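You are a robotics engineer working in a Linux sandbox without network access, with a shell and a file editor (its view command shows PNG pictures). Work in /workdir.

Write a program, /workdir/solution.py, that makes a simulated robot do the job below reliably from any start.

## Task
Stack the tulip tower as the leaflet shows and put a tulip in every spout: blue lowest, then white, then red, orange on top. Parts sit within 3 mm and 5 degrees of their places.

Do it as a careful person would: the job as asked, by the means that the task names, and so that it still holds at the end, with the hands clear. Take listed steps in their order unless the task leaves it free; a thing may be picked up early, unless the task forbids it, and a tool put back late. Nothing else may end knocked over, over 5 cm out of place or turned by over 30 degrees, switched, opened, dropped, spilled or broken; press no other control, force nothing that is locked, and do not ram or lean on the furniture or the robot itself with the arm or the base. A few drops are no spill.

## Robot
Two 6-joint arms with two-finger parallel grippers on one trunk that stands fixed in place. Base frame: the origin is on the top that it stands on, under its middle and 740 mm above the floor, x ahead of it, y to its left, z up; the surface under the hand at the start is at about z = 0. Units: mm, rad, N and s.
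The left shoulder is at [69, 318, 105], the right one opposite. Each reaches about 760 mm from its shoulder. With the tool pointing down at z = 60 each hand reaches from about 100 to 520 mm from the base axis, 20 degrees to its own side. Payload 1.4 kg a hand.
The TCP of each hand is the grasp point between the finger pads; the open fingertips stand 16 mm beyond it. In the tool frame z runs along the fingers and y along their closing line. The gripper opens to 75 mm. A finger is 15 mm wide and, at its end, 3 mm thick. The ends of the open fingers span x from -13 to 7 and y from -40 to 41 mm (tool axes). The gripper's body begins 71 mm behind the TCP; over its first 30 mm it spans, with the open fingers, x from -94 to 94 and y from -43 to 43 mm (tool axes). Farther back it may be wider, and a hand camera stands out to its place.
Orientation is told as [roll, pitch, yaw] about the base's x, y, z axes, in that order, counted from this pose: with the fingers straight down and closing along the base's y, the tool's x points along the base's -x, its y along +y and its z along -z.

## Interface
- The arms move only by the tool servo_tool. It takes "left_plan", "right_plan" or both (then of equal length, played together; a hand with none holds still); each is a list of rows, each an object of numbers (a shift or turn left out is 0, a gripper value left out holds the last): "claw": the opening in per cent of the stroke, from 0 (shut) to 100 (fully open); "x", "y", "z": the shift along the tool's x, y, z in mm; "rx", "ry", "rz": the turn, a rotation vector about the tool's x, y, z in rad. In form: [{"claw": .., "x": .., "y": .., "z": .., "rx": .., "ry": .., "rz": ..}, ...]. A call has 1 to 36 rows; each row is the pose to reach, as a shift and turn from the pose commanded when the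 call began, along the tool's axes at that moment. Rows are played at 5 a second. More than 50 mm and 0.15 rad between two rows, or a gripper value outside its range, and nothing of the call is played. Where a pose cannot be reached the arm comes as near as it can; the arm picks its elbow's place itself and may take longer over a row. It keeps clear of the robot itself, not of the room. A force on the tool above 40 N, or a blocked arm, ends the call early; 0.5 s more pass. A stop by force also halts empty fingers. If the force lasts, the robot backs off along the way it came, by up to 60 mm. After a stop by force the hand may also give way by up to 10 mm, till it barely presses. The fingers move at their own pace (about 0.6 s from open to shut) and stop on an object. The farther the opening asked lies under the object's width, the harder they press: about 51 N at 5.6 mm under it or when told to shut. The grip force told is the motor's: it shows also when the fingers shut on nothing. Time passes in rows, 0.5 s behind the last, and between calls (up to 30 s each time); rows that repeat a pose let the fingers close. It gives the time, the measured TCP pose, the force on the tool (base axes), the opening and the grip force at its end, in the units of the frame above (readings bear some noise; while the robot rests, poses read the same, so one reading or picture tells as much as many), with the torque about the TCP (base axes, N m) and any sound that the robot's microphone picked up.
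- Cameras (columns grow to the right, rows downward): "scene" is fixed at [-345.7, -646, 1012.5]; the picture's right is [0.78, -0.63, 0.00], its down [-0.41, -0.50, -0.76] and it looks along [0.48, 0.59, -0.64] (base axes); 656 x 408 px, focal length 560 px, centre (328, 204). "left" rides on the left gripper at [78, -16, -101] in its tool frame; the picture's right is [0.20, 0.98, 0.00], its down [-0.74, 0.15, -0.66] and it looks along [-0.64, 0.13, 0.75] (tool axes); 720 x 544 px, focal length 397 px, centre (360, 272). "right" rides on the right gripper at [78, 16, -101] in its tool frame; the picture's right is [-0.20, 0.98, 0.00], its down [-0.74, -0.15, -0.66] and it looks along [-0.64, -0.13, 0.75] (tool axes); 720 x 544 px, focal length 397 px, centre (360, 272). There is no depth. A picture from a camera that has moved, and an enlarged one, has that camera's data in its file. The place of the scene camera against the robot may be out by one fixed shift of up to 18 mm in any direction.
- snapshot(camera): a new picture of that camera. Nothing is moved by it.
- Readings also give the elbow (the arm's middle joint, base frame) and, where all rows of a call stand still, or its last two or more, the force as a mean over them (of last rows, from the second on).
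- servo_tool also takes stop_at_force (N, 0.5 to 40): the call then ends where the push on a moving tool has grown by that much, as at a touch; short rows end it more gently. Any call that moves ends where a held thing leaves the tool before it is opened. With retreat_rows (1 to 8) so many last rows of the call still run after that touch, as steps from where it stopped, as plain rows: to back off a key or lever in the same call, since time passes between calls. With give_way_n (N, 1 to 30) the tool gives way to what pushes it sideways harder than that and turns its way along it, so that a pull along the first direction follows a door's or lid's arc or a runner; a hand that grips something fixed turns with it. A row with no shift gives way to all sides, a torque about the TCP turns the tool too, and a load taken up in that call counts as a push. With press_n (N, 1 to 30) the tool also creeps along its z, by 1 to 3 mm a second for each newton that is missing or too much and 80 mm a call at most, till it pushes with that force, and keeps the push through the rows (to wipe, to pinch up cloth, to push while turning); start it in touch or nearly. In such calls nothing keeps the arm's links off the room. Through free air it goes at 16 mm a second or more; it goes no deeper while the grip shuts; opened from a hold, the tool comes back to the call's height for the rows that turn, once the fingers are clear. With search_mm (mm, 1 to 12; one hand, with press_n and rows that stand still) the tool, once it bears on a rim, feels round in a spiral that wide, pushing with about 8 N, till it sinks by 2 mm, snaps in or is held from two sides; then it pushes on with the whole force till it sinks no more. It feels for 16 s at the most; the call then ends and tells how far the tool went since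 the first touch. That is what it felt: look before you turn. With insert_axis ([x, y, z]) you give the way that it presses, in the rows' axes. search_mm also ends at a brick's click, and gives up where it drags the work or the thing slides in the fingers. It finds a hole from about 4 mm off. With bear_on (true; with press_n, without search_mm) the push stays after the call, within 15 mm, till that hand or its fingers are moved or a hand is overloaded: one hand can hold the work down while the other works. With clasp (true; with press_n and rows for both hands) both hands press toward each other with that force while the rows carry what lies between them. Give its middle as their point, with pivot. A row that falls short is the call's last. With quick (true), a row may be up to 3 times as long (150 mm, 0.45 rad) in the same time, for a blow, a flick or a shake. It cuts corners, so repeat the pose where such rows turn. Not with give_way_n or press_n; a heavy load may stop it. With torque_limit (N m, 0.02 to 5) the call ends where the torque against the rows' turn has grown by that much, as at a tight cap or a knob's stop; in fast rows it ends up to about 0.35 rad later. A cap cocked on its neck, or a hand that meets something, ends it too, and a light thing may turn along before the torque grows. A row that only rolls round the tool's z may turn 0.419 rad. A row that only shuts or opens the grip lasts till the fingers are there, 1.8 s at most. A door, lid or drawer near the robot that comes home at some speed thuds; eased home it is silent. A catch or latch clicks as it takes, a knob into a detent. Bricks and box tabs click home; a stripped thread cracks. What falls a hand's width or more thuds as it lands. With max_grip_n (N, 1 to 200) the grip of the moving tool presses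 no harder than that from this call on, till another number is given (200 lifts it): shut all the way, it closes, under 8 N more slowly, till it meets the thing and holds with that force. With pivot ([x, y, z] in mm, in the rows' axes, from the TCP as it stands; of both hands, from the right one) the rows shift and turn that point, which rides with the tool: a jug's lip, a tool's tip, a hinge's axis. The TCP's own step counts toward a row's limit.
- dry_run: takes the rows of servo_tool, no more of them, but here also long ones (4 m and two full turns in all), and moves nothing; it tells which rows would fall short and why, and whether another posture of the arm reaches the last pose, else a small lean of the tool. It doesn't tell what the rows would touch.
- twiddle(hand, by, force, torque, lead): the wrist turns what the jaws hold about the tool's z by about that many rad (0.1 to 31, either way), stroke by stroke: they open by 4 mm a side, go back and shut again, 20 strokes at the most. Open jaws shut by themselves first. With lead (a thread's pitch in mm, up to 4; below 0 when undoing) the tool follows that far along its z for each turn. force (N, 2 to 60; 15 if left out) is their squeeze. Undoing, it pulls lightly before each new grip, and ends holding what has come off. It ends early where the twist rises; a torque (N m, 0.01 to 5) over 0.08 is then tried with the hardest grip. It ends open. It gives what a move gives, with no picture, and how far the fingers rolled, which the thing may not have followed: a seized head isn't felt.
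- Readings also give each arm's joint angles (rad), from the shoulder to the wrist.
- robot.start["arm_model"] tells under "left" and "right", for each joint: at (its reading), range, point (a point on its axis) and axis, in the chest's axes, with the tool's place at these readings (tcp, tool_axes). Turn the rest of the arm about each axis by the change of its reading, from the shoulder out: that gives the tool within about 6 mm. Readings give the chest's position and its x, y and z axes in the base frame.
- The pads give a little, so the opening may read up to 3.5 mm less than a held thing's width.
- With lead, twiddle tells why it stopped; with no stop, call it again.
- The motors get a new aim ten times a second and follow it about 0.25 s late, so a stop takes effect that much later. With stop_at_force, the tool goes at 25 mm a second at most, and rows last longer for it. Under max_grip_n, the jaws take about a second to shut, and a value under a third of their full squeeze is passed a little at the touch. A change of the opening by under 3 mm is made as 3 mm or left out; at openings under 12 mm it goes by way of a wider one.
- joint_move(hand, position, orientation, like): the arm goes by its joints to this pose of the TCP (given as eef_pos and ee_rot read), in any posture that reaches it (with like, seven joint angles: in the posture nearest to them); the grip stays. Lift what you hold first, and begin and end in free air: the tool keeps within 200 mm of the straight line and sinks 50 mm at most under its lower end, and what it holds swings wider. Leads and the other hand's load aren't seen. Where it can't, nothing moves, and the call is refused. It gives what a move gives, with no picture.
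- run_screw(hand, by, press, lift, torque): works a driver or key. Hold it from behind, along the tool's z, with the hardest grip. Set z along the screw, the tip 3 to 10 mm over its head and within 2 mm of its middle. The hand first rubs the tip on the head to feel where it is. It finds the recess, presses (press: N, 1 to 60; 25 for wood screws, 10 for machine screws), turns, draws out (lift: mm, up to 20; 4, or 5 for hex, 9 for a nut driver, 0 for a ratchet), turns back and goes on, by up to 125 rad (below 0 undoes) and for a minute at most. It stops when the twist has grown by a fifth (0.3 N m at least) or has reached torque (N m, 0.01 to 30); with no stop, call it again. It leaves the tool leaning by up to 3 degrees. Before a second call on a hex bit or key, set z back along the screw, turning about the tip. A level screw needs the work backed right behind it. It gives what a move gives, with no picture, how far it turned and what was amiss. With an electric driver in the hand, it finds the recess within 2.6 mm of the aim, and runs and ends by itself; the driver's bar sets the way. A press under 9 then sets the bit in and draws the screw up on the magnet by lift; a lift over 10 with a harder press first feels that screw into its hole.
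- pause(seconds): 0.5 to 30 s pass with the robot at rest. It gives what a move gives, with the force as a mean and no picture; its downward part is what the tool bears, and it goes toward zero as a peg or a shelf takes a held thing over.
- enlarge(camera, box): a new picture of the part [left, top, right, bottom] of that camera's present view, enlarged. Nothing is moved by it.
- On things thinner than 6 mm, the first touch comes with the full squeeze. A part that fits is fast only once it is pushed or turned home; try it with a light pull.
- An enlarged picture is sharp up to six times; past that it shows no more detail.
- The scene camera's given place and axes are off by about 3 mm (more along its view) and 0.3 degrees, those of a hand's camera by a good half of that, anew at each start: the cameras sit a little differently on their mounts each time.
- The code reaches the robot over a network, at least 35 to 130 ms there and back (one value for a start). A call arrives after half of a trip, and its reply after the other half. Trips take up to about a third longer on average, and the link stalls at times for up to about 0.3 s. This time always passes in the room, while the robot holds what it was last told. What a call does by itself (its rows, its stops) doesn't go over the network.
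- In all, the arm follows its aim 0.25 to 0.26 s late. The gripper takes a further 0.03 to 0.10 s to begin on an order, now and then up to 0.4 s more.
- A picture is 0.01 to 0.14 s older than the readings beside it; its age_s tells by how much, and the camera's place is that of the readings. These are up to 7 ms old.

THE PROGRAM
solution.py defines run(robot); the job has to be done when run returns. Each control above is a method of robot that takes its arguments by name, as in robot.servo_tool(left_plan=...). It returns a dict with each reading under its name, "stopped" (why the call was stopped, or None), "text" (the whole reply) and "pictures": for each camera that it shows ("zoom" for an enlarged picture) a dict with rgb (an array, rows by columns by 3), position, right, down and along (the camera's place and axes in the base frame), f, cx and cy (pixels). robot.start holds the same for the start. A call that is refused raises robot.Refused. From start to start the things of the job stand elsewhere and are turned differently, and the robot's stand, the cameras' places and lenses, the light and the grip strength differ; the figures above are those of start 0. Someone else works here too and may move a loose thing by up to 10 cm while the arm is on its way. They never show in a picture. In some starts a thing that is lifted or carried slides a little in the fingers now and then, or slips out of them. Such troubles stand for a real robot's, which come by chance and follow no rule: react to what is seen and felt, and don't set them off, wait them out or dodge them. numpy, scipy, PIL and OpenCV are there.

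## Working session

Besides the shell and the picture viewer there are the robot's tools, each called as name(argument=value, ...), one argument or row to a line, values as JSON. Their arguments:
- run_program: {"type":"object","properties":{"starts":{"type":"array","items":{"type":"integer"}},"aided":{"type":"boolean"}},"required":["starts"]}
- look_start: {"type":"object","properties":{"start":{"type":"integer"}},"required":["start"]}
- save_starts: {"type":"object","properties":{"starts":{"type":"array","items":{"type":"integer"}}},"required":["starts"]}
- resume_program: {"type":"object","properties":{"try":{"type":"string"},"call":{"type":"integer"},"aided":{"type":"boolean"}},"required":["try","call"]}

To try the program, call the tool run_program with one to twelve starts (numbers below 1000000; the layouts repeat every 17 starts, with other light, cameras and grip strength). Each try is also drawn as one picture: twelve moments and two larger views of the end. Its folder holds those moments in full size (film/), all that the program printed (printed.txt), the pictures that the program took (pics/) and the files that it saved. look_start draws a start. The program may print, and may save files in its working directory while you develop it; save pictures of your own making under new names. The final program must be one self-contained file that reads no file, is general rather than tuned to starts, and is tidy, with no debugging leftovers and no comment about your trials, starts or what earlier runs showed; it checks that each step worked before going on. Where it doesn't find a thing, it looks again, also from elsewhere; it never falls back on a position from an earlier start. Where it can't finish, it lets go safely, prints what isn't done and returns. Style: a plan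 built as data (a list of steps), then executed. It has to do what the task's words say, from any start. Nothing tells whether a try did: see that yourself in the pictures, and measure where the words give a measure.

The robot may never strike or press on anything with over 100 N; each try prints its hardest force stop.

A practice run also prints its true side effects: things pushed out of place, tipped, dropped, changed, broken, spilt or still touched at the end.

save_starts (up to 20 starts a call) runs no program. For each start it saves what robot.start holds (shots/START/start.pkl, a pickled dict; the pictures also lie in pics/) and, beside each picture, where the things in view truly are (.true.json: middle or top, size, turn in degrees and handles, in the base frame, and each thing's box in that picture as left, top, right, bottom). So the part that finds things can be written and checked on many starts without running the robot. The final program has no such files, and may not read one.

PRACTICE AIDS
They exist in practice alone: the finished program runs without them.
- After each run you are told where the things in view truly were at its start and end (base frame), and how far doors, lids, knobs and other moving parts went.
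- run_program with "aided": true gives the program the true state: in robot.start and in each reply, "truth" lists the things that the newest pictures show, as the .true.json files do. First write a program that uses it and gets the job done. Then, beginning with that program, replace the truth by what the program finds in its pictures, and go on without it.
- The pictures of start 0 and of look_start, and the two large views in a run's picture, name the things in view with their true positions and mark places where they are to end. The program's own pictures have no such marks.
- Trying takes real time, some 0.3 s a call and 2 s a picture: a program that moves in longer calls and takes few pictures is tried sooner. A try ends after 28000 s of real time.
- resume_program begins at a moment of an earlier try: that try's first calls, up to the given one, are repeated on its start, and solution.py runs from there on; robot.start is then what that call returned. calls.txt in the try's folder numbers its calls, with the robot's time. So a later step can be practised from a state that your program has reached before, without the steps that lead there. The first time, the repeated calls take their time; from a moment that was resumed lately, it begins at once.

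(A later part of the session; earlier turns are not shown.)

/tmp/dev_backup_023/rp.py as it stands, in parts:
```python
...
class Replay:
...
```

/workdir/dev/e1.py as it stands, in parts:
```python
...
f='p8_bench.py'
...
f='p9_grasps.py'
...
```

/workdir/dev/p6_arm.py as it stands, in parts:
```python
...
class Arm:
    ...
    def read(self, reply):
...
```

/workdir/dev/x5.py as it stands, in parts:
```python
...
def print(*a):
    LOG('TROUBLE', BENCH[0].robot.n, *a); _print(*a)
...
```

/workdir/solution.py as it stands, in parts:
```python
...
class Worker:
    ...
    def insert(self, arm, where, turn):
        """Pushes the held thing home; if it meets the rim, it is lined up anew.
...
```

```bash
cd /workdir/dev; cat mk.sh; echo ----; cat z_dev.py; echo ----; cat x5.py; wc -l p*.py
```

```text
#!/bin/bash
# usage: mk.sh [extra files]  -> /workdir/solution.py
cd /workdir/dev
cat $(ls p[0-9]*_*.py | tr _ ! | LC_ALL=C sort | tr ! _) "$@" > /workdir/solution.py
python -m py_compile /workdir/solution.py && wc -l /workdir/solution.py
----


# ---- development hooks (never part of the final program)
import pickle, time, os
from PIL import Image
np.set_printoptions(precision=1, suppress=True, linewidth=200)
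TIMES, T0 = {}, time.time()
def LOG(*a):
    with open('dev.log', 'a') as f: print(*a, file=f)
class Recorder:
    def __init__(self, robot):
        self._r, self.start, self.Refused, self.n, self.t = robot, robot.start, robot.Refused, 0, 0
        self.f = open('calls.pkl', 'wb'); pickle.dump(robot.start, self.f); self.truth = None
    def __getattr__(self, name):
        def call(**kw):
            t0 = time.time()
            try: r = getattr(self._r, name)(**kw); e = TIMES.setdefault(name + ':' + kw.get('camera', ''), [0, 0]); e[0] += 1; e[1] += time.time() - t0
            except self.Refused as e:
                pickle.dump((name, None, str(e)), self.f); LOG('REFUSED', name, e); raise
            self.n += 1; self.t = r.get('time_s', self.t)
            s = {k: v for k, v in r.items() if k != 'pictures'}
            s['pictures'] = {c: dict(p, rgb=cv2.imencode('.png', np.asarray(p['rgb']), [cv2.IMWRITE_PNG_COMPRESSION, 1])[1]) for c, p in r.get('pictures', {}).items()}
            pickle.dump((name, kw, s), self.f); self.f.flush()
            if r.get('truth'): self.truth = r['truth']
            if r.get('stopped'): LOG('STOPPED', self.n, r['stopped'])
            return r
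        return call
def _draw(view, bodies, others):
    im = np.clip(255 * (view.rgb / 255) ** .8, 0, 255).astype(np.uint8).copy()
    S = solids_of(dict.fromkeys(list(bodies) + list(others)))
    for b in bodies:
        e = Edges(view, b.shape, b.pose, S, 500)
        for p, w in zip(e.pixels, e.weights):
            cv2.circle(im, tuple(np.rint(p * 16).astype(int)), 12, (0, 255, 0) if w > .5 else (255, 0, 255), -1, cv2.LINE_AA, 4)
    return im
_fit = Bench.fit
_count = itertools.count()
DRAW = True
def _dev_fit(self, views, groups, needed=(), *o):
    k = next(_count); t = time.process_time()
    made = []
    init, improve = Fit.__init__, Fit.improve
    if getattr(init, 'spy', 0): init, improve = init.spy
    outer = Fit.__init__, Fit.improve
    def spy(f, *a, **kw):
        init(f, *a, **kw); made.append(f); tell(f)
    def spy2(f, s):
        old = f.score(); improve(f, s)
        if f.score() != old: tell(f, 'WIDER')
    spy.spy = init, improve
    def tell(f, tag=''):
        sc = lambda b=None, v=None: '%.2f/%d' % (f.tally(b, v)[2] / (f.tally(b, v)[0] + 8), f.tally(b, v)[0])
        txt = ' '.join(v.name[0] + ':' + sc(None, v) for v in views)
        txt += ' | ' + ' '.join(b.kind.name[:5] + ':' + sc([b]) for g in groups for b in g if b in needed or f.denies([b]))
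        for a_ in self.arms:
            if a_.tool in f.slots:
                d = offset(f.before[a_.tool][0], a_.tool.local, a_.tool.anchor); txt += ' | %s %s %s' % (a_.name[0], d[:3], d[3:] / DEG) if abs(d[:3]).max() > 2 else ''
        for b in needed:
            d = offset(f.before[b][0], b.local, b.anchor); txt += ' | %s %s %s' % (b.kind.name[:5], d[:3], d[3:] / DEG) if abs(d * [1, 1, 1, 60, 60, 60]).max() > .7 else ''
        LOG('  fit', k, 'call', getattr(self.robot, 'n', 0), txt, '%.1fs' % (time.process_time() - t), tag)
        if DRAW:
            os.makedirs('fits', exist_ok=True)
            for v in views: Image.fromarray(_draw(v, [b for g in groups for b in g], self.bodies())).save('fits/%03d_%s.jpg' % (k, v.name), quality=85)
    Fit.__init__, Fit.improve = spy, spy2
    try: r = _fit(self, views, groups, needed, *o)
    finally: Fit.__init__, Fit.improve = outer
    if r is None: LOG('  fit', k, 'REJECTED')
    return r
Bench.fit = _dev_fit
_rec = recognise
def recognise(view, kinds, spot, known, fallen):
    t = time.process_time(); s, k, p = _rec(view, kinds, spot, known, fallen)
    LOG('  recognise', view.name, spot[:2], '%.2f' % s, k and (k.name, p[:3, 3], round(np.degrees(np.arccos(min(1, p[2, 2]))))), '%.1fs' % (time.process_time() - t))
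    return s, k, p
KINDS = {k.name: k for k in CHINA + list(TULIPS.values()) + [SOME_TULIP, HOLDER, LEAFLET]}
def dump_world(bench, name='world.pkl'):
    th = bench.things
    pickle.dump(dict(things=[(t.kind.name, t.pose, th.index(t.parent) if t.parent in th else None, t.seat) for t in th],
                     scene=(bench.scene.camera.local, bench.scene.f), arms=[(a.errors, a.doubt, a.motors, a.way) for a in bench.arms]), open(name, 'wb'))
----


_run, _survey = run, Bench.survey
BENCH = []
def _dev_survey(self):
    BENCH.append(self)
    try: _survey(self)
    finally: dump_world(self)
Bench.survey = _dev_survey
def run(robot):
    try: _run(Recorder(robot))
    finally:
        dump_world(BENCH[0], 'end.pkl')
        LOG('END cpu %.0f real %.0f' % (time.process_time(), time.time() - T0))
_measure, _confirm, _carry, _print, _read = Worker.measure, Worker.confirm, Job.carry, print, Bench.read_holder
_mis = lambda t, w: np.round(misfit(t, w) * np.array([1, 1, 1 / DEG]), 1)
def _m(self, arm, where):
    r = _measure(self, arm, where); LOG('   misfit', _mis(arm.load, where)); return r
def _c(self, thing, where, arm=None):
    try: _confirm(self, thing, where, arm)
    finally: LOG('   after', 'arm' if arm else 'AUDIT', thing.kind.name, _mis(thing, where))
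def _k(self, thing, take, give, where):
    LOG('ITEM', thing.kind.name, give.arm.name, round(np.degrees(np.arctan2(give.grip[0,2],-give.grip[2,2]))), '%.0f+%.0f' % (take.cost, give.cost), where.parent and where.parent.kind.name, 'call', self.bench.robot.n, 'cpu %.0f real %.0f' % (time.process_time(), time.time() - T0))
    _carry(self, thing, take, give, where)
def _r(self, holder):
    n = self.robot.n; _read(self, holder); LOG('READ', self.robot.n - n, 'calls', [t.kind.name[:3] for t in self.group(holder)[1:]])
def print(*a):
    LOG('TROUBLE', BENCH[0].robot.n, *a); _print(*a)
Worker.measure, Worker.confirm, Job.carry, Bench.read_holder = _m, _c, _k, _r
   102 p1_geometry.py
   172 p2_shapes.py
   159 p3_parts.py
   358 p4_vision.py
   113 p4b_finding.py
   106 p5_kinematics.py
   244 p6_arm.py
   109 p7_paths.py
   323 p8_bench.py
   170 p9_grasps.py
   223 p9b_handling.py
   147 p9c_plan.py
     7 pl.py
  2233 total
```

```bash
cd /workdir/dev; python - <<'E'
s=open('z_dev.py').read()
s=s.replace("with open('dev.log', 'a') as f: print(*a, file=f)","with open('dev.log', 'a') as f: f.write(' '.join(map(str, a)) + '\\n')")
open('z_dev.py','w').write(s)
E
./mk.sh z_dev.py x5.py; cat rp.py; cat p8_bench.py
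```

```text
2334 /workdir/solution.py
"""replay helper: from rp import *; R=Replay(dir)"""
import pickle,cv2,numpy as np,os,sys
class End(BaseException): pass
class Replay:
    class Refused(Exception): pass
    def __init__(s,d,stop=None,strict=True):
        s.f=open(d+'/calls.pkl','rb');s.start=pickle.load(s.f);s.n=0;s.stop=stop;s.strict=strict
    def __getattr__(s,name):
        def call(**kw):
            if s.stop and s.n>=s.stop: raise End()
            try: nm,k,r=pickle.load(s.f)
            except EOFError: raise End()
            if nm!=name: print('DIVERGED at',s.n+1,nm,name);raise End()
            if k is None: raise s.Refused(r)
            s.n+=1;s.last=r
            r['pictures']={c:dict(p,rgb=cv2.imdecode(p['rgb'],1)) for c,p in r['pictures'].items()}
            return r
        return call
def calls(d):
    f=open(d+'/calls.pkl','rb');pickle.load(f)
    while 1:
        try: yield pickle.load(f)
        except EOFError: return
def load(d,path=None):
    """namespace of the program as it was run"""
    ns={'__name__':'__main__'};src=path or d+'/solution.py'
    exec(compile(open(src).read(),src,'exec'),ns);ns['Recorder']=lambda r:r
    return ns


# ---------------------------------------------------------------- the bench: what is known of it, and looking at it

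SPOTS = np.array([(x, y, 0.0) for x in range(60, 670, 15) for y in range(-600, 760, 15)])
CHINA = [PLINTH, LARGE, MEDIUM, SMALL, SPIRE]
LEAFLET_ZONE = Shape()
LEAFLET_ZONE.hull([(x, y, z) for x, z in ((400, 0), (540, 275), (800, 275), (800, 0)) for y in (-700, 800)], BLACK)
LEAFLET_ZONE.done()
BLOSSOM_POINTS = np.concatenate([ring(8) * radius + EZ * z for radius in (3, 7) for z in (93, 99, 105)])
STEM_POINTS = EZ * np.arange(28, 80, 2)[:, None]
SEEN, SURE = 0.27, 0.45
NEAR = Search((1,), (8, 6, 4, 3, 2, 1.5))
WIDER = [Search((1, 0.4, 0.15), (12, 9, 7, 5, 4, 3, 2, 1.5), 4),
         Search((2, 0.8, 0.3), (16, 12, 9, 7, 5, 4, 3, 2, 1.5), 16)]


class Bench:
    """The robot, the things whose places it knows, and the groups of things that it misses, by their kinds."""

    def __init__(self, robot):
        self.robot, self.rng = robot, np.random.default_rng(0)
        self.arms = [Arm(robot, name) for name in SIDES]
        self.postures = {arm: np.concatenate([airy_postures(arm, self.rng) for _ in range(6)]) for arm in self.arms}
        picture = robot.start["pictures"]["scene"]
        self.scene = Lens("scene", picture, Body(camera_pose(picture), pivot=np.zeros(3)))
        holders = [[holder] + [seated(SOME_TULIP, holder, seat) for seat in HOLDER.seats["hole"]]
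                   for holder in (standing(HOLDER), standing(HOLDER))]
        groups = [[standing(LEAFLET)]] + holders + [[standing(kind)] for kind in CHINA]
        self.things, self.missing = [], {whole(group): group for group in groups}
        self.clues, self.surveyed = [], False

    def other(self, arm):
        return self.arms[1 - self.arms.index(arm)]

    def nearest_arm(self, point):
        return min(self.arms, key=lambda arm: norm(point - arm.shoulder))

    def all(self, *kinds):
        return [thing for thing in self.things if thing.kind in kinds]

    def group(self, thing):
        """A thing with all that sits on it."""
        return [thing] + [other for other in self.things if thing in other.chain()[1:]]

    def landmarks(self):
        """The things to fit pictures by. Tulips that are only surmised serve while the holders are still full."""
        unfit = (LEAFLET, SOME_TULIP) if self.surveyed else (LEAFLET,)
        return [thing for thing in self.things if thing.kind not in unfit]

    def attach(self, thing, arm):
        """A thing goes over into a hand."""
        thing.local, thing.parent, thing.seat = inv(arm.tool.pose) @ thing.pose, arm.tool, None
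        thing.pivot, arm.load, arm.hold = place(inv(thing.local), 3 * EZ), thing, arm.gap
        thing.doubt = thing.play = spread((1.5, 1, 1.5), (1.5, 2.5, 1.5) if thing.kind.is_tulip else (0.7, 2, 0.7))

    def forget(self, thing):
        """Takes a thing out of its hand, and with all on it out of what is known or missed."""
        group = next((group for group in self.missing.values() if group[0] is thing), self.group(thing))
        self.things = [other for other in self.things if other not in group]
        self.missing = {kind: others for kind, others in self.missing.items() if thing not in others}
        for arm in self.arms:
            arm.load = None if arm.load is thing else arm.load
        return group

    def put(self, thing, where):
        """Notes that a thing is about at a place; that it sits well there remains to be seen."""
        self.things = self.forget(thing) + self.things
        if where.parent:
            thing.become(seated(thing.kind, where.parent, where.seat))
            thing.seat, thing.doubt = None, spread(2, 3)
        else:
            thing.become(standing(thing.kind, where.seat, 4, 5))

    def lose(self, thing, places=()):
        """Notes that a thing is missing, with all that sits on it, and at which places it might be."""
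        self.clues.append((thing, thing.centre, places))
        group = self.forget(thing)
        thing.become(standing(thing.kind))
        self.missing[whole(group)] = group

    def fixtures(self):
        stands = [arm.errors[STAND] for arm in self.arms]
        return [(MAST, step_pose(np.mean(stands, 0)))] + [
            (PEDESTAL, step_pose(stand) @ frame(arm.shoulder)) for arm, stand in zip(self.arms, stands)]

    def bodies(self):
        """All that can hide something."""
        fixed = [Body(pose, shape=shape) for shape, pose in self.fixtures()]
        return self.things + fixed + [body for arm in self.arms for body in arm.bodies()]

    def scenery(self, but=()):
        """All that stands in the arms' way."""
        unknown = [] if self.all(LEAFLET) else [(LEAFLET_ZONE, np.eye(4))]
        return self.fixtures() + unknown + [(thing.shape, thing.pose) for thing in self.things if thing not in but]

    def space(self, arm, avoid=(), alone=False):
        """The room of an arm, in which the other one is also avoided at some postures, or not at all."""
        other, load = self.other(arm), arm.load and (arm.load.shape, arm.load.local)
        shapes = [shape for links in other.frames(np.array([other.angles, *avoid])) for shape in other.shapes(links)]
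        return Space(arm, self.scenery([arm.load]), arm.gap, load, [] if alone else shapes)

    def move(self, arm, goals, insist=True):
        """Takes an arm to the first of some postures to which there is a clear way; the other may have to make way."""
        space = self.space(arm)
        for goal in goals:
            if travel(goal, arm.angles) < 1:
                return
            for corners in space.routes(arm.angles, goal, self.rng):
                path = space.pace(corners)
                if arm.allows(path):
                    return arm.drive(path)
        if not insist:
            raise Trouble(f"no clear way for the {arm.name} arm")
        space, other = self.space(arm, alone=True), self.other(arm)
        corners = next((corners for goal in goals for corners in space.routes(arm.angles, goal, self.rng)), goals)
        way = np.concatenate([np.linspace(*pair, 5) for pair in zip(corners, np.roll(corners, -1, 0))])
        self.station(other, lambda lens, _: other.side * lens.eye[1] / 3000, avoid=way, insist=False)
        self.move(arm, goals, False)

    def station(self, arm, merit, targets=(), avoid=(), company=None, insist=True):
        """Takes an arm to a clear posture of high merit that faces one of the targets, if there are any.

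        The merit is a function of its lens there and of the solids that would then be about, with company in
        place of the other arm if given.
        """
        space, postures = self.space(arm, avoid), self.rng.permutation(self.postures[arm])[:20000]
        options = [facing(arm, postures, target, 450 // len(targets)) for target in targets]
        options = np.concatenate(options + [postures[:40 if options else 300]])
        options = np.r_[[arm.angles], self.rng.permutation(options)]
        room = np.minimum(space.clearance(options) - ROOM, space.height(options) - CRUISE) - arm.spare
        options = options[room >= min(5, room.max())][:200]
        rest = self.scenery() + (company or self.other(arm).shapes())
        merits = [merit(arm.lens.at(links[6] @ arm.camera.local), Solids(rest + arm.shapes(links)))
                  for links in arm.frames(options)]
        away = travel(options, arm.angles)
        self.move(arm, options[np.argsort(away / 6000 + 0.03 * (away > 1) - merits)[:4]], insist)

    def picture(self, lens, centre=None, radius=None):
        """A new picture, enlarged to a ball if one is given."""
        zoom = 1 if centre is None else min(lens.size[1] / 2 / (radius * lens.scale(centre)), 6)
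        if zoom < 1.3:
            picture = self.robot.snapshot(camera=lens.name)["pictures"][lens.name]
        else:
            half = lens.size / 2 / zoom
            middle = np.clip(lens.project(centre), half, lens.size - half)
            box = np.rint([middle - half, middle + half]).astype(int).ravel().tolist()
            picture = self.robot.enlarge(camera=lens.name, box=box)["pictures"]["zoom"]
        if lens is not self.scene:
            return View(lens.name, picture, lens.camera)
        return View(lens.name, picture, Body(np.eye(4), spread(2, 0.03), pivot=np.zeros(3), parent=lens.camera))

    def fit(self, views, groups, needed=(), wider=WIDER):
        """Fits groups of things to views, without the views that don't agree.

        Gives the fit if the needed things show, each with what sits on it.
        """
        for thing in {link for group in groups for body in group for link in body.chain() if isinstance(link, Thing)}:
            thing.loosen()
        fit = Fit([(view, group) for view in views for group in groups], self.bodies(), NEAR)
        wanted = [self.group(thing) for thing in needed]

        def agrees(view, dissent):
            if any(fit.denies(group, view) for group in wanted):
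                return False
            return not fit.denies(view=view) and fit.dissent(view) <= dissent

        for search in wider:
            if not (wanted and all(map(fit.shows, wanted)) and all(agrees(view, 0.15) for view in views)):
                fit.improve(search)
        sound = [view for view in views
                 if agrees(view, 0.6 if any(fit.shows(group, view) for group in wanted) else 0.3)]
        if sound == views and all(map(fit.shows, wanted or [None])):
            for arm in self.arms:
                if arm.tool in fit.slots:
                    arm.learn()
            return fit
        fit.restore(fit.before)
        return self.fit(sound, groups, needed) if 0 < len(sound) < len(views) else None

    def orient(self, arm):
        """Finds where a hand truly is from the known things in its view. Gives that view, or None if none showed."""
        view = self.picture(arm.lens)
        return view if self.fit([view], [self.landmarks()], (), WIDER * (1 if self.surveyed else 2)) else None

    def inspect(self, arm, thing, shun):
        """Looks at a thing from nearby and above, but not from the places to shun, to which this one is added."""
        points = np.r_[BLOSSOM_POINTS, STEM_POINTS] if thing.kind.is_tulip else thing.shape.vertices[::3]
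        points = place(thing.pose, points)

        def merit(lens, solids):
            seen = lens.sees(points, solids, 20 if thing.kind.is_tulip else 2 * thing.shape.reach).mean()
            again = sum(np.exp(-norm(lens.eye - eye) / 120) for eye in shun)
            return seen * (1 + unit(lens.eye - thing.centre)[2]) * lens.scale(thing.centre) ** 0.3 - min(again, 0.6)

        self.station(arm, merit, [points.mean(0)])
        shun.append(arm.lens.eye)
        return self.orient(arm)

    def identify(self, lens, wide, kinds, spots, fallen, barren):
        """What fits best at the likeliest spots of a wide view: the share of edges that show, its kind, pose and view.

        Spots where nothing fits are added to the barren ones, which are passed over.
        """
        results, model = [(0, None, None, None)], kinds[len(kinds) // 2]
        size = max(kind.shape.reach for kind in kinds) + 45
        for spot in leads(wide, model, spots, self.bodies())[:len(barren) + 3]:
            if results[-1][0] < SURE and all(norm(spot - other) > 40 for other in barren):
                centre = spot + model.shape.middle * EZ
                view = wide if model.shape is LEAFLET.shape else self.picture(lens, centre, size)
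                share, kind, pose = recognise(view, kinds, spot, self.bodies(), fallen)
                results.append((share, kind, pose, view))
                if 0.15 < share < SURE:
                    middle = place(pose, kind.shape.middle) * (1, 1, 0)
                    results.append((*recognise(view, kinds, middle, self.bodies(), fallen), view))
                if max(share, results[-1][0]) < SEEN:
                    barren.append(spot)
        return max(results, key=lambda result: result[0])

    def scan(self, lens, wide, spots, fallen):
        """Seeks the missing things at spots in a wide view. Gives each thing found, with the view that shows it."""
        found = []
        for telltales in dict.fromkeys(kind.telltales for kind in self.missing):
            barren = []
            while kinds := [kind for kind in self.missing if kind.telltales == telltales]:
                share, kind, pose, view = self.identify(lens, wide, kinds, spots, fallen, barren)
                if share < SEEN:
                    break
                group = self.missing.pop(kind)
                group[0].local = pose
                group[0].doubt = table_doubt(group[0], 4, 2)
                self.things += group
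                found.append((view, group[0]))
        return found

    def search(self, spots, lenses=None):
        """Seeks the missing things with all or some lenses in turn, each time where least has been seen."""
        samples = self.rng.permutation(spots)[:300] + 35 * EZ
        unseen, found = np.ones(len(samples)), []

        def merit(lens, solids):
            return lens.sees(samples, solids, 60) @ unseen / unseen.sum()

        for lens in lenses or [self.scene] + [arm.lens for arm in self.arms]:
            if not self.missing:
                break
            if lens is self.scene:
                for arm in self.arms:
                    self.station(arm, lambda _, solids: 3 * merit(self.scene, solids))
                view = self.picture(lens)
            else:
                arm = next(arm for arm in self.arms if arm.lens is lens)
                self.station(arm, merit, self.rng.choice(samples, 4, p=unseen / unseen.sum()))
                view = self.orient(arm) or self.picture(lens)
            unseen[lens.sees(samples, solids_of(self.bodies()), 60)] *= 0.05
            found += self.scan(lens, view, spots, True)
        return found

    def read_tulip(self, tulip, view):
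        """The kind that a view shows in a tulip's place: SOME_TULIP if that isn't plain, None if nothing is there."""
        solids, paints = solids_of(self.bodies()), np.array([*TULIPS, BLACK])
        stem, blossom = (points[view.sees(points, solids, depth)] for points, depth in
                         ((place(tulip.pose, STEM_POINTS), 9), (place(tulip.pose, BLOSSOM_POINTS), 20)))
        across = np.arange(-2, 3)[:, None, None] * unit(np.cross(tulip.pose[:3, 2], tulip.centre - view.eye))
        green = view.paint_at(GREEN, view.project(stem + across)).max(0)
        green = green[(green > 0.5) | (view.paint_at(BLACK, view.project(stem)) < 0.5)]
        votes = view.paint_at(paints[:, None], view.project(blossom))
        votes = votes[:-1, (votes[-1] < 0.5) | (votes[:-1].max(0) > 0.5)]
        shares = votes.sum(1) / max(votes.shape[1], 1)
        plain = votes.shape[1] > 24 and shares.max() > max(0.4, 3 * np.sort(shares)[-2])
        kind = TULIPS[paints[shares.argmax()]] if plain else SOME_TULIP
        if len(green) > 9 and green.mean() < 0.15 and kind in (SOME_TULIP, TULIPS[WHITE]):
            return None
        return kind if len(green) > 9 and green.mean() > 0.6 else SOME_TULIP

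    def read_holder(self, holder):
        """Finds out which tulip stands in which of a holder's holes. Views from two places have to agree on each."""
        arm = self.nearest_arm(holder.centre)
        unread, shun = {seated(SOME_TULIP, holder, seat): {} for seat in HOLDER.seats["hole"]}, [arm.lens.eye]
        self.things = [thing for thing in self.things if thing.parent is not holder] + list(unread)
        for look in itertools.takewhile(lambda _: unread, range(8)):
            view = self.inspect(arm, list(unread)[look % len(unread)] if look else holder, shun)
            views = [view, self.picture(self.scene, holder.centre + 45 * EZ, 130)] if view else []
            fit = views and self.fit(views, [self.landmarks()], [holder])
            for view, tulip in itertools.product(fit.views if fit else [], list(unread)):
                kind = self.read_tulip(tulip, view) if tulip in unread else SOME_TULIP
                if kind is not SOME_TULIP:
                    tulip.paint_as(kind or SOME_TULIP)
                    if norm(view.eye - unread[tulip].setdefault(kind, view.eye)) > 40:
                        del unread[tulip]
                        if kind is None:
                            self.things.remove(tulip)

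    def level_scene(self, found):
        """Corrects the scene camera's height and tilt by the sizes of things that stand on the table."""
        self.scene.camera.doubt = spread((0.1, 0.1, 10), (0.3, 0.3, 0.01))
        for _, thing in found:
            thing.doubt = table_doubt(thing, 20, 3)
        sightings = [(view, self.group(thing)) for view, thing in found]
        Fit(sightings, self.bodies(), Search((), (4, 3, 2, 2, 1.5, 1.5)))
        self.scene.camera.doubt = None
        for _, thing in found:
            thing.doubt = table_doubt(thing, 2, 1)

    def survey(self):
        """Finds all things, and learns the true places of the scene camera and of the hands."""
        found = self.scan(self.scene, self.picture(self.scene), SPOTS, False)
        for arm in self.arms:
            arm.take_command()
            start = arm.tool.pose
            out = unit((start[:3, 3] - arm.shoulder) * [1, 1, 0])
            for shift, tilt, step in ((70 * EZ, 0.25, 12), (170 * EZ - 40 * out, 0.75, 25)) * int(start[2, 3] < 170):
                arm.glide(nudged(start, np.r_[shift, np.cross(out, EZ) * tilt], start[:3, 3]), step, least=0.3)
        self.level_scene(found + self.search(SPOTS, [self.scene] * 2))
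        for arm in self.arms:
            shun, china = [], sorted(self.all(*CHINA), key=lambda thing: abs(norm(thing.centre - arm.shoulder) - 380))
            views = (self.inspect(arm, thing, shun) for thing in (china * 6)[:6])
            if len(list(itertools.islice(filter(None, views), 3))) < 2:
                raise Trouble(f"the {arm.name} hand's camera shows too little to tell where the hand is")
        self.search(SPOTS, ([arm.lens for arm in self.arms] + [self.scene]) * 3)
        for holder in self.all(HOLDER):
            self.read_holder(holder)
        self.surveyed = True
```

```bash
cd /workdir/dev; cat p9b_handling.py p9c_plan.py
```

```text
# ---------------------------------------------------------------- taking and setting down

ABOVE = 6.0
CHINA_PUSHES, TULIP_PUSHES = (2.5, 5), (1.5, 4)


def misfit(thing, where):
    """How far a thing's foot is from a place across the way out and along it, and the angle between their axes."""
    gap = thing.pose[:3, 3] - where.pose[:3, 3]
    return norm(np.cross(gap, where.up)), gap @ where.up, angle_between(thing.pose[:3, 2], where.pose[:3, 2])


def tool_for(thing, where, turn, height):
    """The tool's pose that holds a thing at a height over a place."""
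    return shifted(where.pose, where.up * height) @ turn @ inv(thing.local)


@contextlib.contextmanager
def backing_off(arm, refuge, opening=None):
    """After trouble in a tight place the tool goes straight to the pose that refuge gives."""
    try:
        yield
    except Trouble:
        with contextlib.suppress(Trouble):
            arm.jaws(opening or arm.gap)
            arm.glide(refuge(), 5, free=False, least=0.1)
        raise


class Worker:
    """Takes things and sets them down, and checks each part of that by eye or by feel."""

    def __init__(self, bench):
        self.bench, self.planner = bench, Planner(bench)
        self.source = self.target = None

    def look(self, arm, needed, watched=None, radius=95):
        """Measures things and all about them with a hand's camera, and with the other two if they watch a point.

        Gives the fit if the needed things show.
        """
        bench = self.bench
        views = [bench.picture(arm.lens)]
        if watched is not None:
            views += [bench.picture(lens, watched, radius) for lens in (bench.other(arm).lens, bench.scene)]
        rest = [thing for thing in bench.landmarks() if thing is not arm.load]
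        return bench.fit(views, [rest] + [[arm.load]] * bool(arm.load), needed)

    def watch(self, thing, give, where, avoid=(), insist=True):
        """Puts the idle arm out of the way of some postures, where it adds most to the view of a place."""
        bench, arm, kind = self.bench, give.arm, thing.kind
        links = arm.frames(give.postures[1])[0]
        company = arm_shapes(arm.side, links, kind.width) + [(thing.shape, links[6] @ inv(give.grip))]
        points = place(along(where.pose[:3, 3], where.up), [
            out * (0.7 * kind.width + 3) + EZ * (where.entry(kind) + z) for out in ring(8) for z in (-8, 8, 24, 40)])

        def merit(lens, solids):
            known = 0.05 * np.eye(3)
            for each in (lens, bench.scene, arm.lens.at(links[6] @ arm.camera.local)):
                sight = unit(points.mean(0) - each.eye)
                known += each.sees(points, solids).mean() * (np.eye(3) - np.outer(sight, sight))
            return -np.log(np.trace(np.linalg.inv(known))) / 2

        bench.station(bench.other(arm), merit, [points.mean(0)], [*avoid, *give.postures], company, insist)

    def take(self, thing, access):
        bench, arm, kind = self.bench, access.arm, thing.kind
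        where = Place(thing.parent, thing.local if thing.seat is None else thing.seat)
        arm.jaws(kind.opening)
        bench.move(arm, access.postures[2:])
        self.sight(arm, thing, where)
        start = arm.tool.pose
        with backing_off(arm, lambda: start, kind.opening):
            for share in (0,) if where.parent else (0.55, 0):
                arm.glide(thing.pose @ access.turn @ access.grip @ frame(share * access.back), 7)
                self.sight(arm, thing, where)
            goal = thing.pose @ access.turn @ access.grip
            arm.settle(goal, goal[:3, 3], 2.5)
            arm.jaws(0)
            if not -6.5 < arm.gap - kind.width < 4:
                raise Trouble(f"the grip on the {kind.name} is amiss")
        thing.local = thing.local @ access.turn
        bench.attach(thing, arm)
        self.source, lifted = where, shifted(arm.tool.pose, where.up * (where.entry(kind) + CLEAR))
        with backing_off(arm, lambda: lifted):
            arm.glide(lifted, 5, free=False, least=0.8)

    def sight(self, arm, thing, where):
        """Measures a thing that is to be taken; if it doesn't show, it or what it stands on is missing."""
        bench, root, kind = self.bench, thing.chain()[-1], thing.kind
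        fit = self.look(arm, [root])
        seen = bench.read_tulip(thing, fit.views[0]) if fit and kind.is_tulip and thing is not root else SOME_TULIP
        if not fit or not seen or (seen is not kind and fit.denies([thing])):
            gone = thing if fit else root
            bench.lose(gone, [where] * (gone is not root))
            raise Trouble(f"the {gone.kind.name} is not where it was")
        if seen not in (kind, SOME_TULIP) and root.kind is HOLDER:
            bench.read_holder(root)
            raise Trouble(f"what was taken for a {kind.name} looks like a {seen.name}")

    def give(self, arm, where):
        bench, thing = self.bench, arm.load
        kind, entry = thing.kind, where.entry(thing.kind)
        self.target = where
        for _ in range(3):
            access, = self.planner.options(thing, where, arm)
            if access.cost == np.inf:
                raise Trouble(f"the {kind.name} can't be set down as it is held")
            bench.move(arm, access.postures[1:2])
            with contextlib.suppress(Trouble):
                self.watch(thing, access, where, insist=False)
            self.measure(arm, where)
            if norm(offset(inv(access.grip), thing.local, np.zeros(3)) * (1, 1, 1, 60, 60, 60)) < 5:
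                break

        def raised():
            return shifted(arm.tool.pose, where.up * (entry + CLEAR - misfit(thing, where)[1]))

        with backing_off(arm, raised):
            self.insert(arm, where, access.turn)
        arm.jaws(kind.opening)
        bench.put(thing, where)
        away = arm.tool.pose @ frame(access.back)
        with contextlib.suppress(Trouble), backing_off(arm, lambda: away):
            arm.glide(away, 7, least=0.5)
        self.confirm(thing, where, arm)

    def measure(self, arm, where):
        """How the held thing lies to a place. Over a seat, both have to show."""
        thing = arm.load
        if not self.look(arm, [thing, where.parent] if where.parent else [], where.mouth(thing.kind)) and where.parent:
            if not self.look(arm, [where.parent], where.mouth(thing.kind)):
                self.bench.lose(where.parent.chain()[-1])
                raise Trouble(f"the {where.parent.kind.name} is not where it was")
            raise Trouble(f"the {thing.kind.name} doesn't show in the hand")
        return misfit(thing, where)

    def line_up(self, arm, where, turn):
        """Brings the held thing just over a place, and in line with it if that is a seat."""
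        thing = arm.load
        height = where.entry(thing.kind) + ABOVE
        arm.glide(tool_for(thing, where, turn, height), 5)
        for _ in range(4 if where.parent else 0):
            across, _, lean = self.measure(arm, where)
            if across > 1.0 or lean > 1.5 * DEG:
                arm.settle(tool_for(thing, where, turn, height), thing.pose[:3, 3], 0.8, where.up)
            if across < 2.0 and lean < 2.5 * DEG:
                break

    def insert(self, arm, where, turn):
        """Pushes the held thing home; if it meets the rim, it is lined up anew.

        A hand that presses down creeps outward, so china is drawn a little inward meanwhile.
        """
        thing = arm.load
        entry, pushes = where.entry(thing.kind), TULIP_PUSHES if thing.kind.is_tulip else CHINA_PUSHES
        inward = unit((arm.shoulder - where.pose[:3, 3]) * (1, 1, 0)) * (not thing.kind.is_tulip)
        for _ in range(4):
            self.line_up(arm, where, turn)
            if entry > 12:
                arm.glide(tool_for(thing, where, turn, entry - 12), 3, free=False)
                if misfit(thing, where)[1] > entry - 5:
                    continue
            for push, drop in zip(pushes, (3, 12)):
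                arm.glide(shifted(tool_for(thing, where, turn, -push), inward), 3, free=False, least=0.5)
                across, height, _ = self.measure(arm, where)
                if (-3.5 < height < 1.8 and across < 3.5) if where.parent else height < drop:
                    return
                if where.parent and not -3.5 < height < entry - 2.5:
                    break
        raise Trouble(f"the {thing.kind.name} doesn't go home")

    def confirm(self, thing, where, arm=None):
        """Checks that a thing is at a place, and that it sits well if that is a seat.

        It looks from where the arm is, if one is given, and then from elsewhere.
        """
        bench, shun = self.bench, []
        for viewer in (arm, None):
            bench.put(thing, where)
            if not viewer:
                viewer = bench.nearest_arm(thing.centre)
                bench.inspect(viewer, thing, shun)
            seen = self.look(viewer, [thing], where.mouth(thing.kind))
            shun.append(viewer.lens.eye)
            limits = (3.5, 3, 6.5 * DEG) if thing.kind.is_tulip else (2.5, 2, 3 * DEG)
            if seen and (not where.parent or np.all(np.abs(misfit(thing, where)) < limits)):
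                thing.seat = where.seat if where.parent else None
                return
        if not seen:
            bench.lose(thing)
        raise Trouble(f"the {thing.kind.name} {'sits askew' if seen else 'is not where it was left'}")

    def notice_slips(self):
        """Tells by the jaws whether a load is gone, or has slid down to a narrower part of it."""
        for arm in self.bench.arms:
            thing = arm.load
            if thing and arm.gap < 2:
                near = [where for where in (self.source, self.target) if where and where.parent
                        and norm(where.mouth(thing.kind) - thing.pose[:3, 3]) < 70]
                print(f"The {thing.kind.name} has slipped from the hand.")
                self.bench.lose(thing, near)
            elif thing and arm.gap < arm.hold - 4:
                thing.local = inv(arm.tool.pose) @ shifted(thing.pose, -25 * EZ)
                self.bench.attach(thing, arm)
                thing.doubt = turned(spread((5, 5, 12), 5), inv(arm.tool.pose))
                self.look(arm, [thing], thing.centre)

    def find_missing(self):
        """Seeks what is missing: in the seats where it might be, on the table near its last place, and everywhere."""
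        bench = self.bench
        while bench.clues:
            thing, point, places = bench.clues.pop()
            for where in places:
                if thing not in bench.things:
                    with contextlib.suppress(Trouble):
                        self.confirm(thing, where)
                    bench.clues = [clue for clue in bench.clues if clue[0] is not thing]
            for spots in (SPOTS[norm(SPOTS - point * (1, 1, 0)) < 170], SPOTS, SPOTS):
                if thing not in bench.things:
                    bench.search(spots)


# ---------------------------------------------------------------- the plan

@dataclass
class Step:
    """Fill all seats of one sort on a base with things of a kind."""
    kind: Kind
    base: Kind
    seat: str

    def __str__(self):
        return f"{self.kind.name} in every {self.seat} of the {self.base.name}"


STACKING = [Step(LARGE, PLINTH, "top"),
            Step(MEDIUM, LARGE, "top"),
            Step(SMALL, MEDIUM, "top"),
            Step(SPIRE, SMALL, "top")]
PLAN = STACKING + [Step(TULIPS[BLUE], LARGE, "spout"),
                   Step(TULIPS[WHITE], MEDIUM, "spout"),
                   Step(TULIPS[RED], SMALL, "spout"),
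                   Step(TULIPS[ORANGE], SPIRE, "spout")]
PATIENCE, ROUNDS, CRAMPED = 10, 3, 9.0


class Job(Worker):
    """Carries out the steps of the plan, and takes up again what goes wrong."""

    def placed(self, step):
        return [thing for thing in self.bench.all(step.kind)
                if thing.seat is not None and thing.parent.kind is step.base]

    def done(self, step):
        return len(self.placed(step)) == len(step.base.seats[step.seat])

    def making_room(self):
        """The move that takes a part out of the way early if the growing tower would bar it, or None."""
        plinth, seat, foreseen = self.bench.all(PLINTH)[0], np.eye(4), {}
        for step in STACKING:
            seat = seat @ step.base.seats[step.seat][0]
            for thing in self.bench.all(step.kind):
                if not self.done(step):
                    later = Planner(self.bench, foreseen)
                    now, then = (min(access.cost for access in planner.options(thing))
                                 for planner in (self.planner, later))
                    if then > max(CRAMPED, now + 3):
                        with contextlib.suppress(Trouble):
                            return self.planner.detour([thing], [Place(plinth, seat)], later)
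                    foreseen[thing] = plinth.pose @ seat

    def next_move(self, step):
        bench = self.bench
        if not bench.all(step.base) or not bench.all(PLINTH):
            bench.search(SPOTS)
            raise Trouble("the tower is missing")
        base = bench.all(step.base)[0]
        places = self.planner.free_places(base, step.seat)
        for arm in bench.arms:
            if arm.load and arm.load.kind is step.kind:
                return self.planner.choose([arm.load], places, arm)
            if arm.load:
                return self.planner.shelve(arm)
        things = [thing for thing in bench.all(step.kind)
                  if thing not in self.placed(step) and len(bench.group(thing)) == 1]
        if not things:
            for holder in bench.all(HOLDER) * step.kind.is_tulip:
                bench.read_holder(holder)
            bench.search(SPOTS)
            raise Trouble(f"a {step.kind.name} is missing")
        askew = [thing for thing in things if thing.parent is base]
        return self.making_room() or self.planner.choose(askew or things, places)

    def carry(self, thing, take, give, where):
        arm = give.arm
        try:
            if not arm.load:
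                self.watch(thing, give, where, take.postures)
                self.take(thing, take)
            self.give(arm, where)
            for each in self.bench.arms:
                each.sore.clear()
        except Trouble:
            self.notice_slips()
            arm.sore.append((give if arm.load or take.postures is None else take).postures[0])
            raise

    def persist(self, action, finished):
        """Repeats an action till it has finished its work, or has had too much trouble. Tells whether it has."""
        troubles = 0
        while not finished() and troubles < PATIENCE:
            try:
                self.notice_slips()
                action()
            except Trouble as trouble:
                print(f"Trying again, as {trouble}.")
                troubles += 1
        return finished()

    def survey(self):
        return self.persist(self.bench.survey, lambda: self.bench.surveyed)

    def fulfil(self, step):
        def advance():
            self.find_missing()
            self.carry(*self.next_move(step))

        return self.persist(advance, lambda: self.done(step))

    def audit(self):
        """Looks at the whole tower, and more closely at each of its parts that doesn't show plainly."""
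        bench = self.bench
        for plinth in bench.all(PLINTH):
            parts, fit = [thing for thing in bench.group(plinth) if thing.seat is not None], None
            points = np.array([thing.centre for thing in [plinth] + parts])
            with contextlib.suppress(Trouble):
                for arm in bench.arms:
                    bench.station(arm, lambda lens, solids: lens.sees(points, solids, 40).mean()
                                  + bench.scene.sees(points, solids, 40).mean(), [points.mean(0)])
                fit = self.look(bench.arms[0], [plinth], points.mean(0), 200)
            for thing in parts:
                if thing in bench.things and not (fit and fit.shows([thing])):
                    with contextlib.suppress(Trouble):
                        self.confirm(thing, Place(thing.parent, thing.seat))

    def let_go(self):
        """Sets down what the hands still hold, and takes them clear of the tower."""
        bench = self.bench
        for arm in bench.arms:
            self.persist(lambda: arm.load and self.carry(*self.planner.shelve(arm)), lambda: not arm.load)
        for arm, plinth in itertools.product(bench.arms, bench.all(PLINTH)):
            with contextlib.suppress(Trouble):
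                bench.station(arm, lambda lens, _: min(norm((lens.eye - plinth.centre)[:2]), 400) / 400)


def run(robot):
    job = Job(Bench(robot))
    if job.survey():
        for _ in range(ROUNDS):
            if not all(job.fulfil(step) for step in PLAN):
                break
            job.audit()
            if all(job.done(step) for step in PLAN):
                break
    job.let_go()
    undone = [step for step in PLAN if not job.done(step)]
    print("\n".join(f"Not done: {step}." for step in undone) or "The tower is stacked, with a tulip in every spout.")
```

```bash
cd /workdir/dev; export OMP_NUM_THREADS=1 OPENBLAS_NUM_THREADS=1; ls /workdir/runs | tail -20; mkdir -p /tmp/smoke && cd /tmp/smoke && rm -rf * && cat > /tmp/smoke.py <<'E'
import sys; sys.path.insert(0,'/workdir/dev')
from rp import *
ns={'__name__':'__main__'}
exec(compile(open('/workdir/solution.py').read(),'sol','exec'),ns)
R=Replay(sys.argv[1],int(sys.argv[2]))
try: ns['run'](R)
except End: print('end at',R.n)
ns['print']('hello')
E
time python /tmp/smoke.py /workdir/runs/023_start12 40; tail -n 12 dev.log
```

```text
022_start27
022_start28
022_start38
022_start47
022_start67
023_start12
023_start14
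023_start15
023_start18
023_start24
023_start39
024_start102
024_start103
024_start104
024_start105
024_start107
024_start108
024_start109
024_start14
024_start15
DIVERGED at 16 joint_move enlarge
end at 15
hello
  recognise scene [540. 420.] 0.19 ('spire', array([482.4, 444.1,  -0.1]), 0) 1.7s
  recognise scene [482.4 444.1] 0.76 ('medium tier', array([478.5, 459.2,  -0. ]), 0) 1.7s
  recognise scene [540. 330.] 0.00 None 0.0s
  recognise scene [495. 360.] 0.00 None 0.7s
  recognise scene [255. 105.] 0.44 ('spire', array([258.2,  55.7,   0. ]), 0) 1.2s
  recognise scene [258.2  55.8] 0.44 ('spire', array([258.1,  56.4,   0. ]), 0) 1.2s
  recognise scene [450. 330.] 0.72 ('small tier', array([491.8, 311.5,  -0. ]), 0) 1.2s
  recognise scene [270. 165.] 0.24 ('spire', array([285.3, 188.6,  -0.1]), 0) 0.8s
  recognise scene [285.3 188.6] 0.27 ('spire', array([285. , 187.7,  -0. ]), 0) 0.8s
  recognise scene [390.  15.] 0.01 ('spire', array([404.6,  11. ,   0. ]), 0) 0.8s
END cpu 20 real 20
TROUBLE 15 hello
real	0m20.671s
user	0m19.496s
sys	0m0.228s
```

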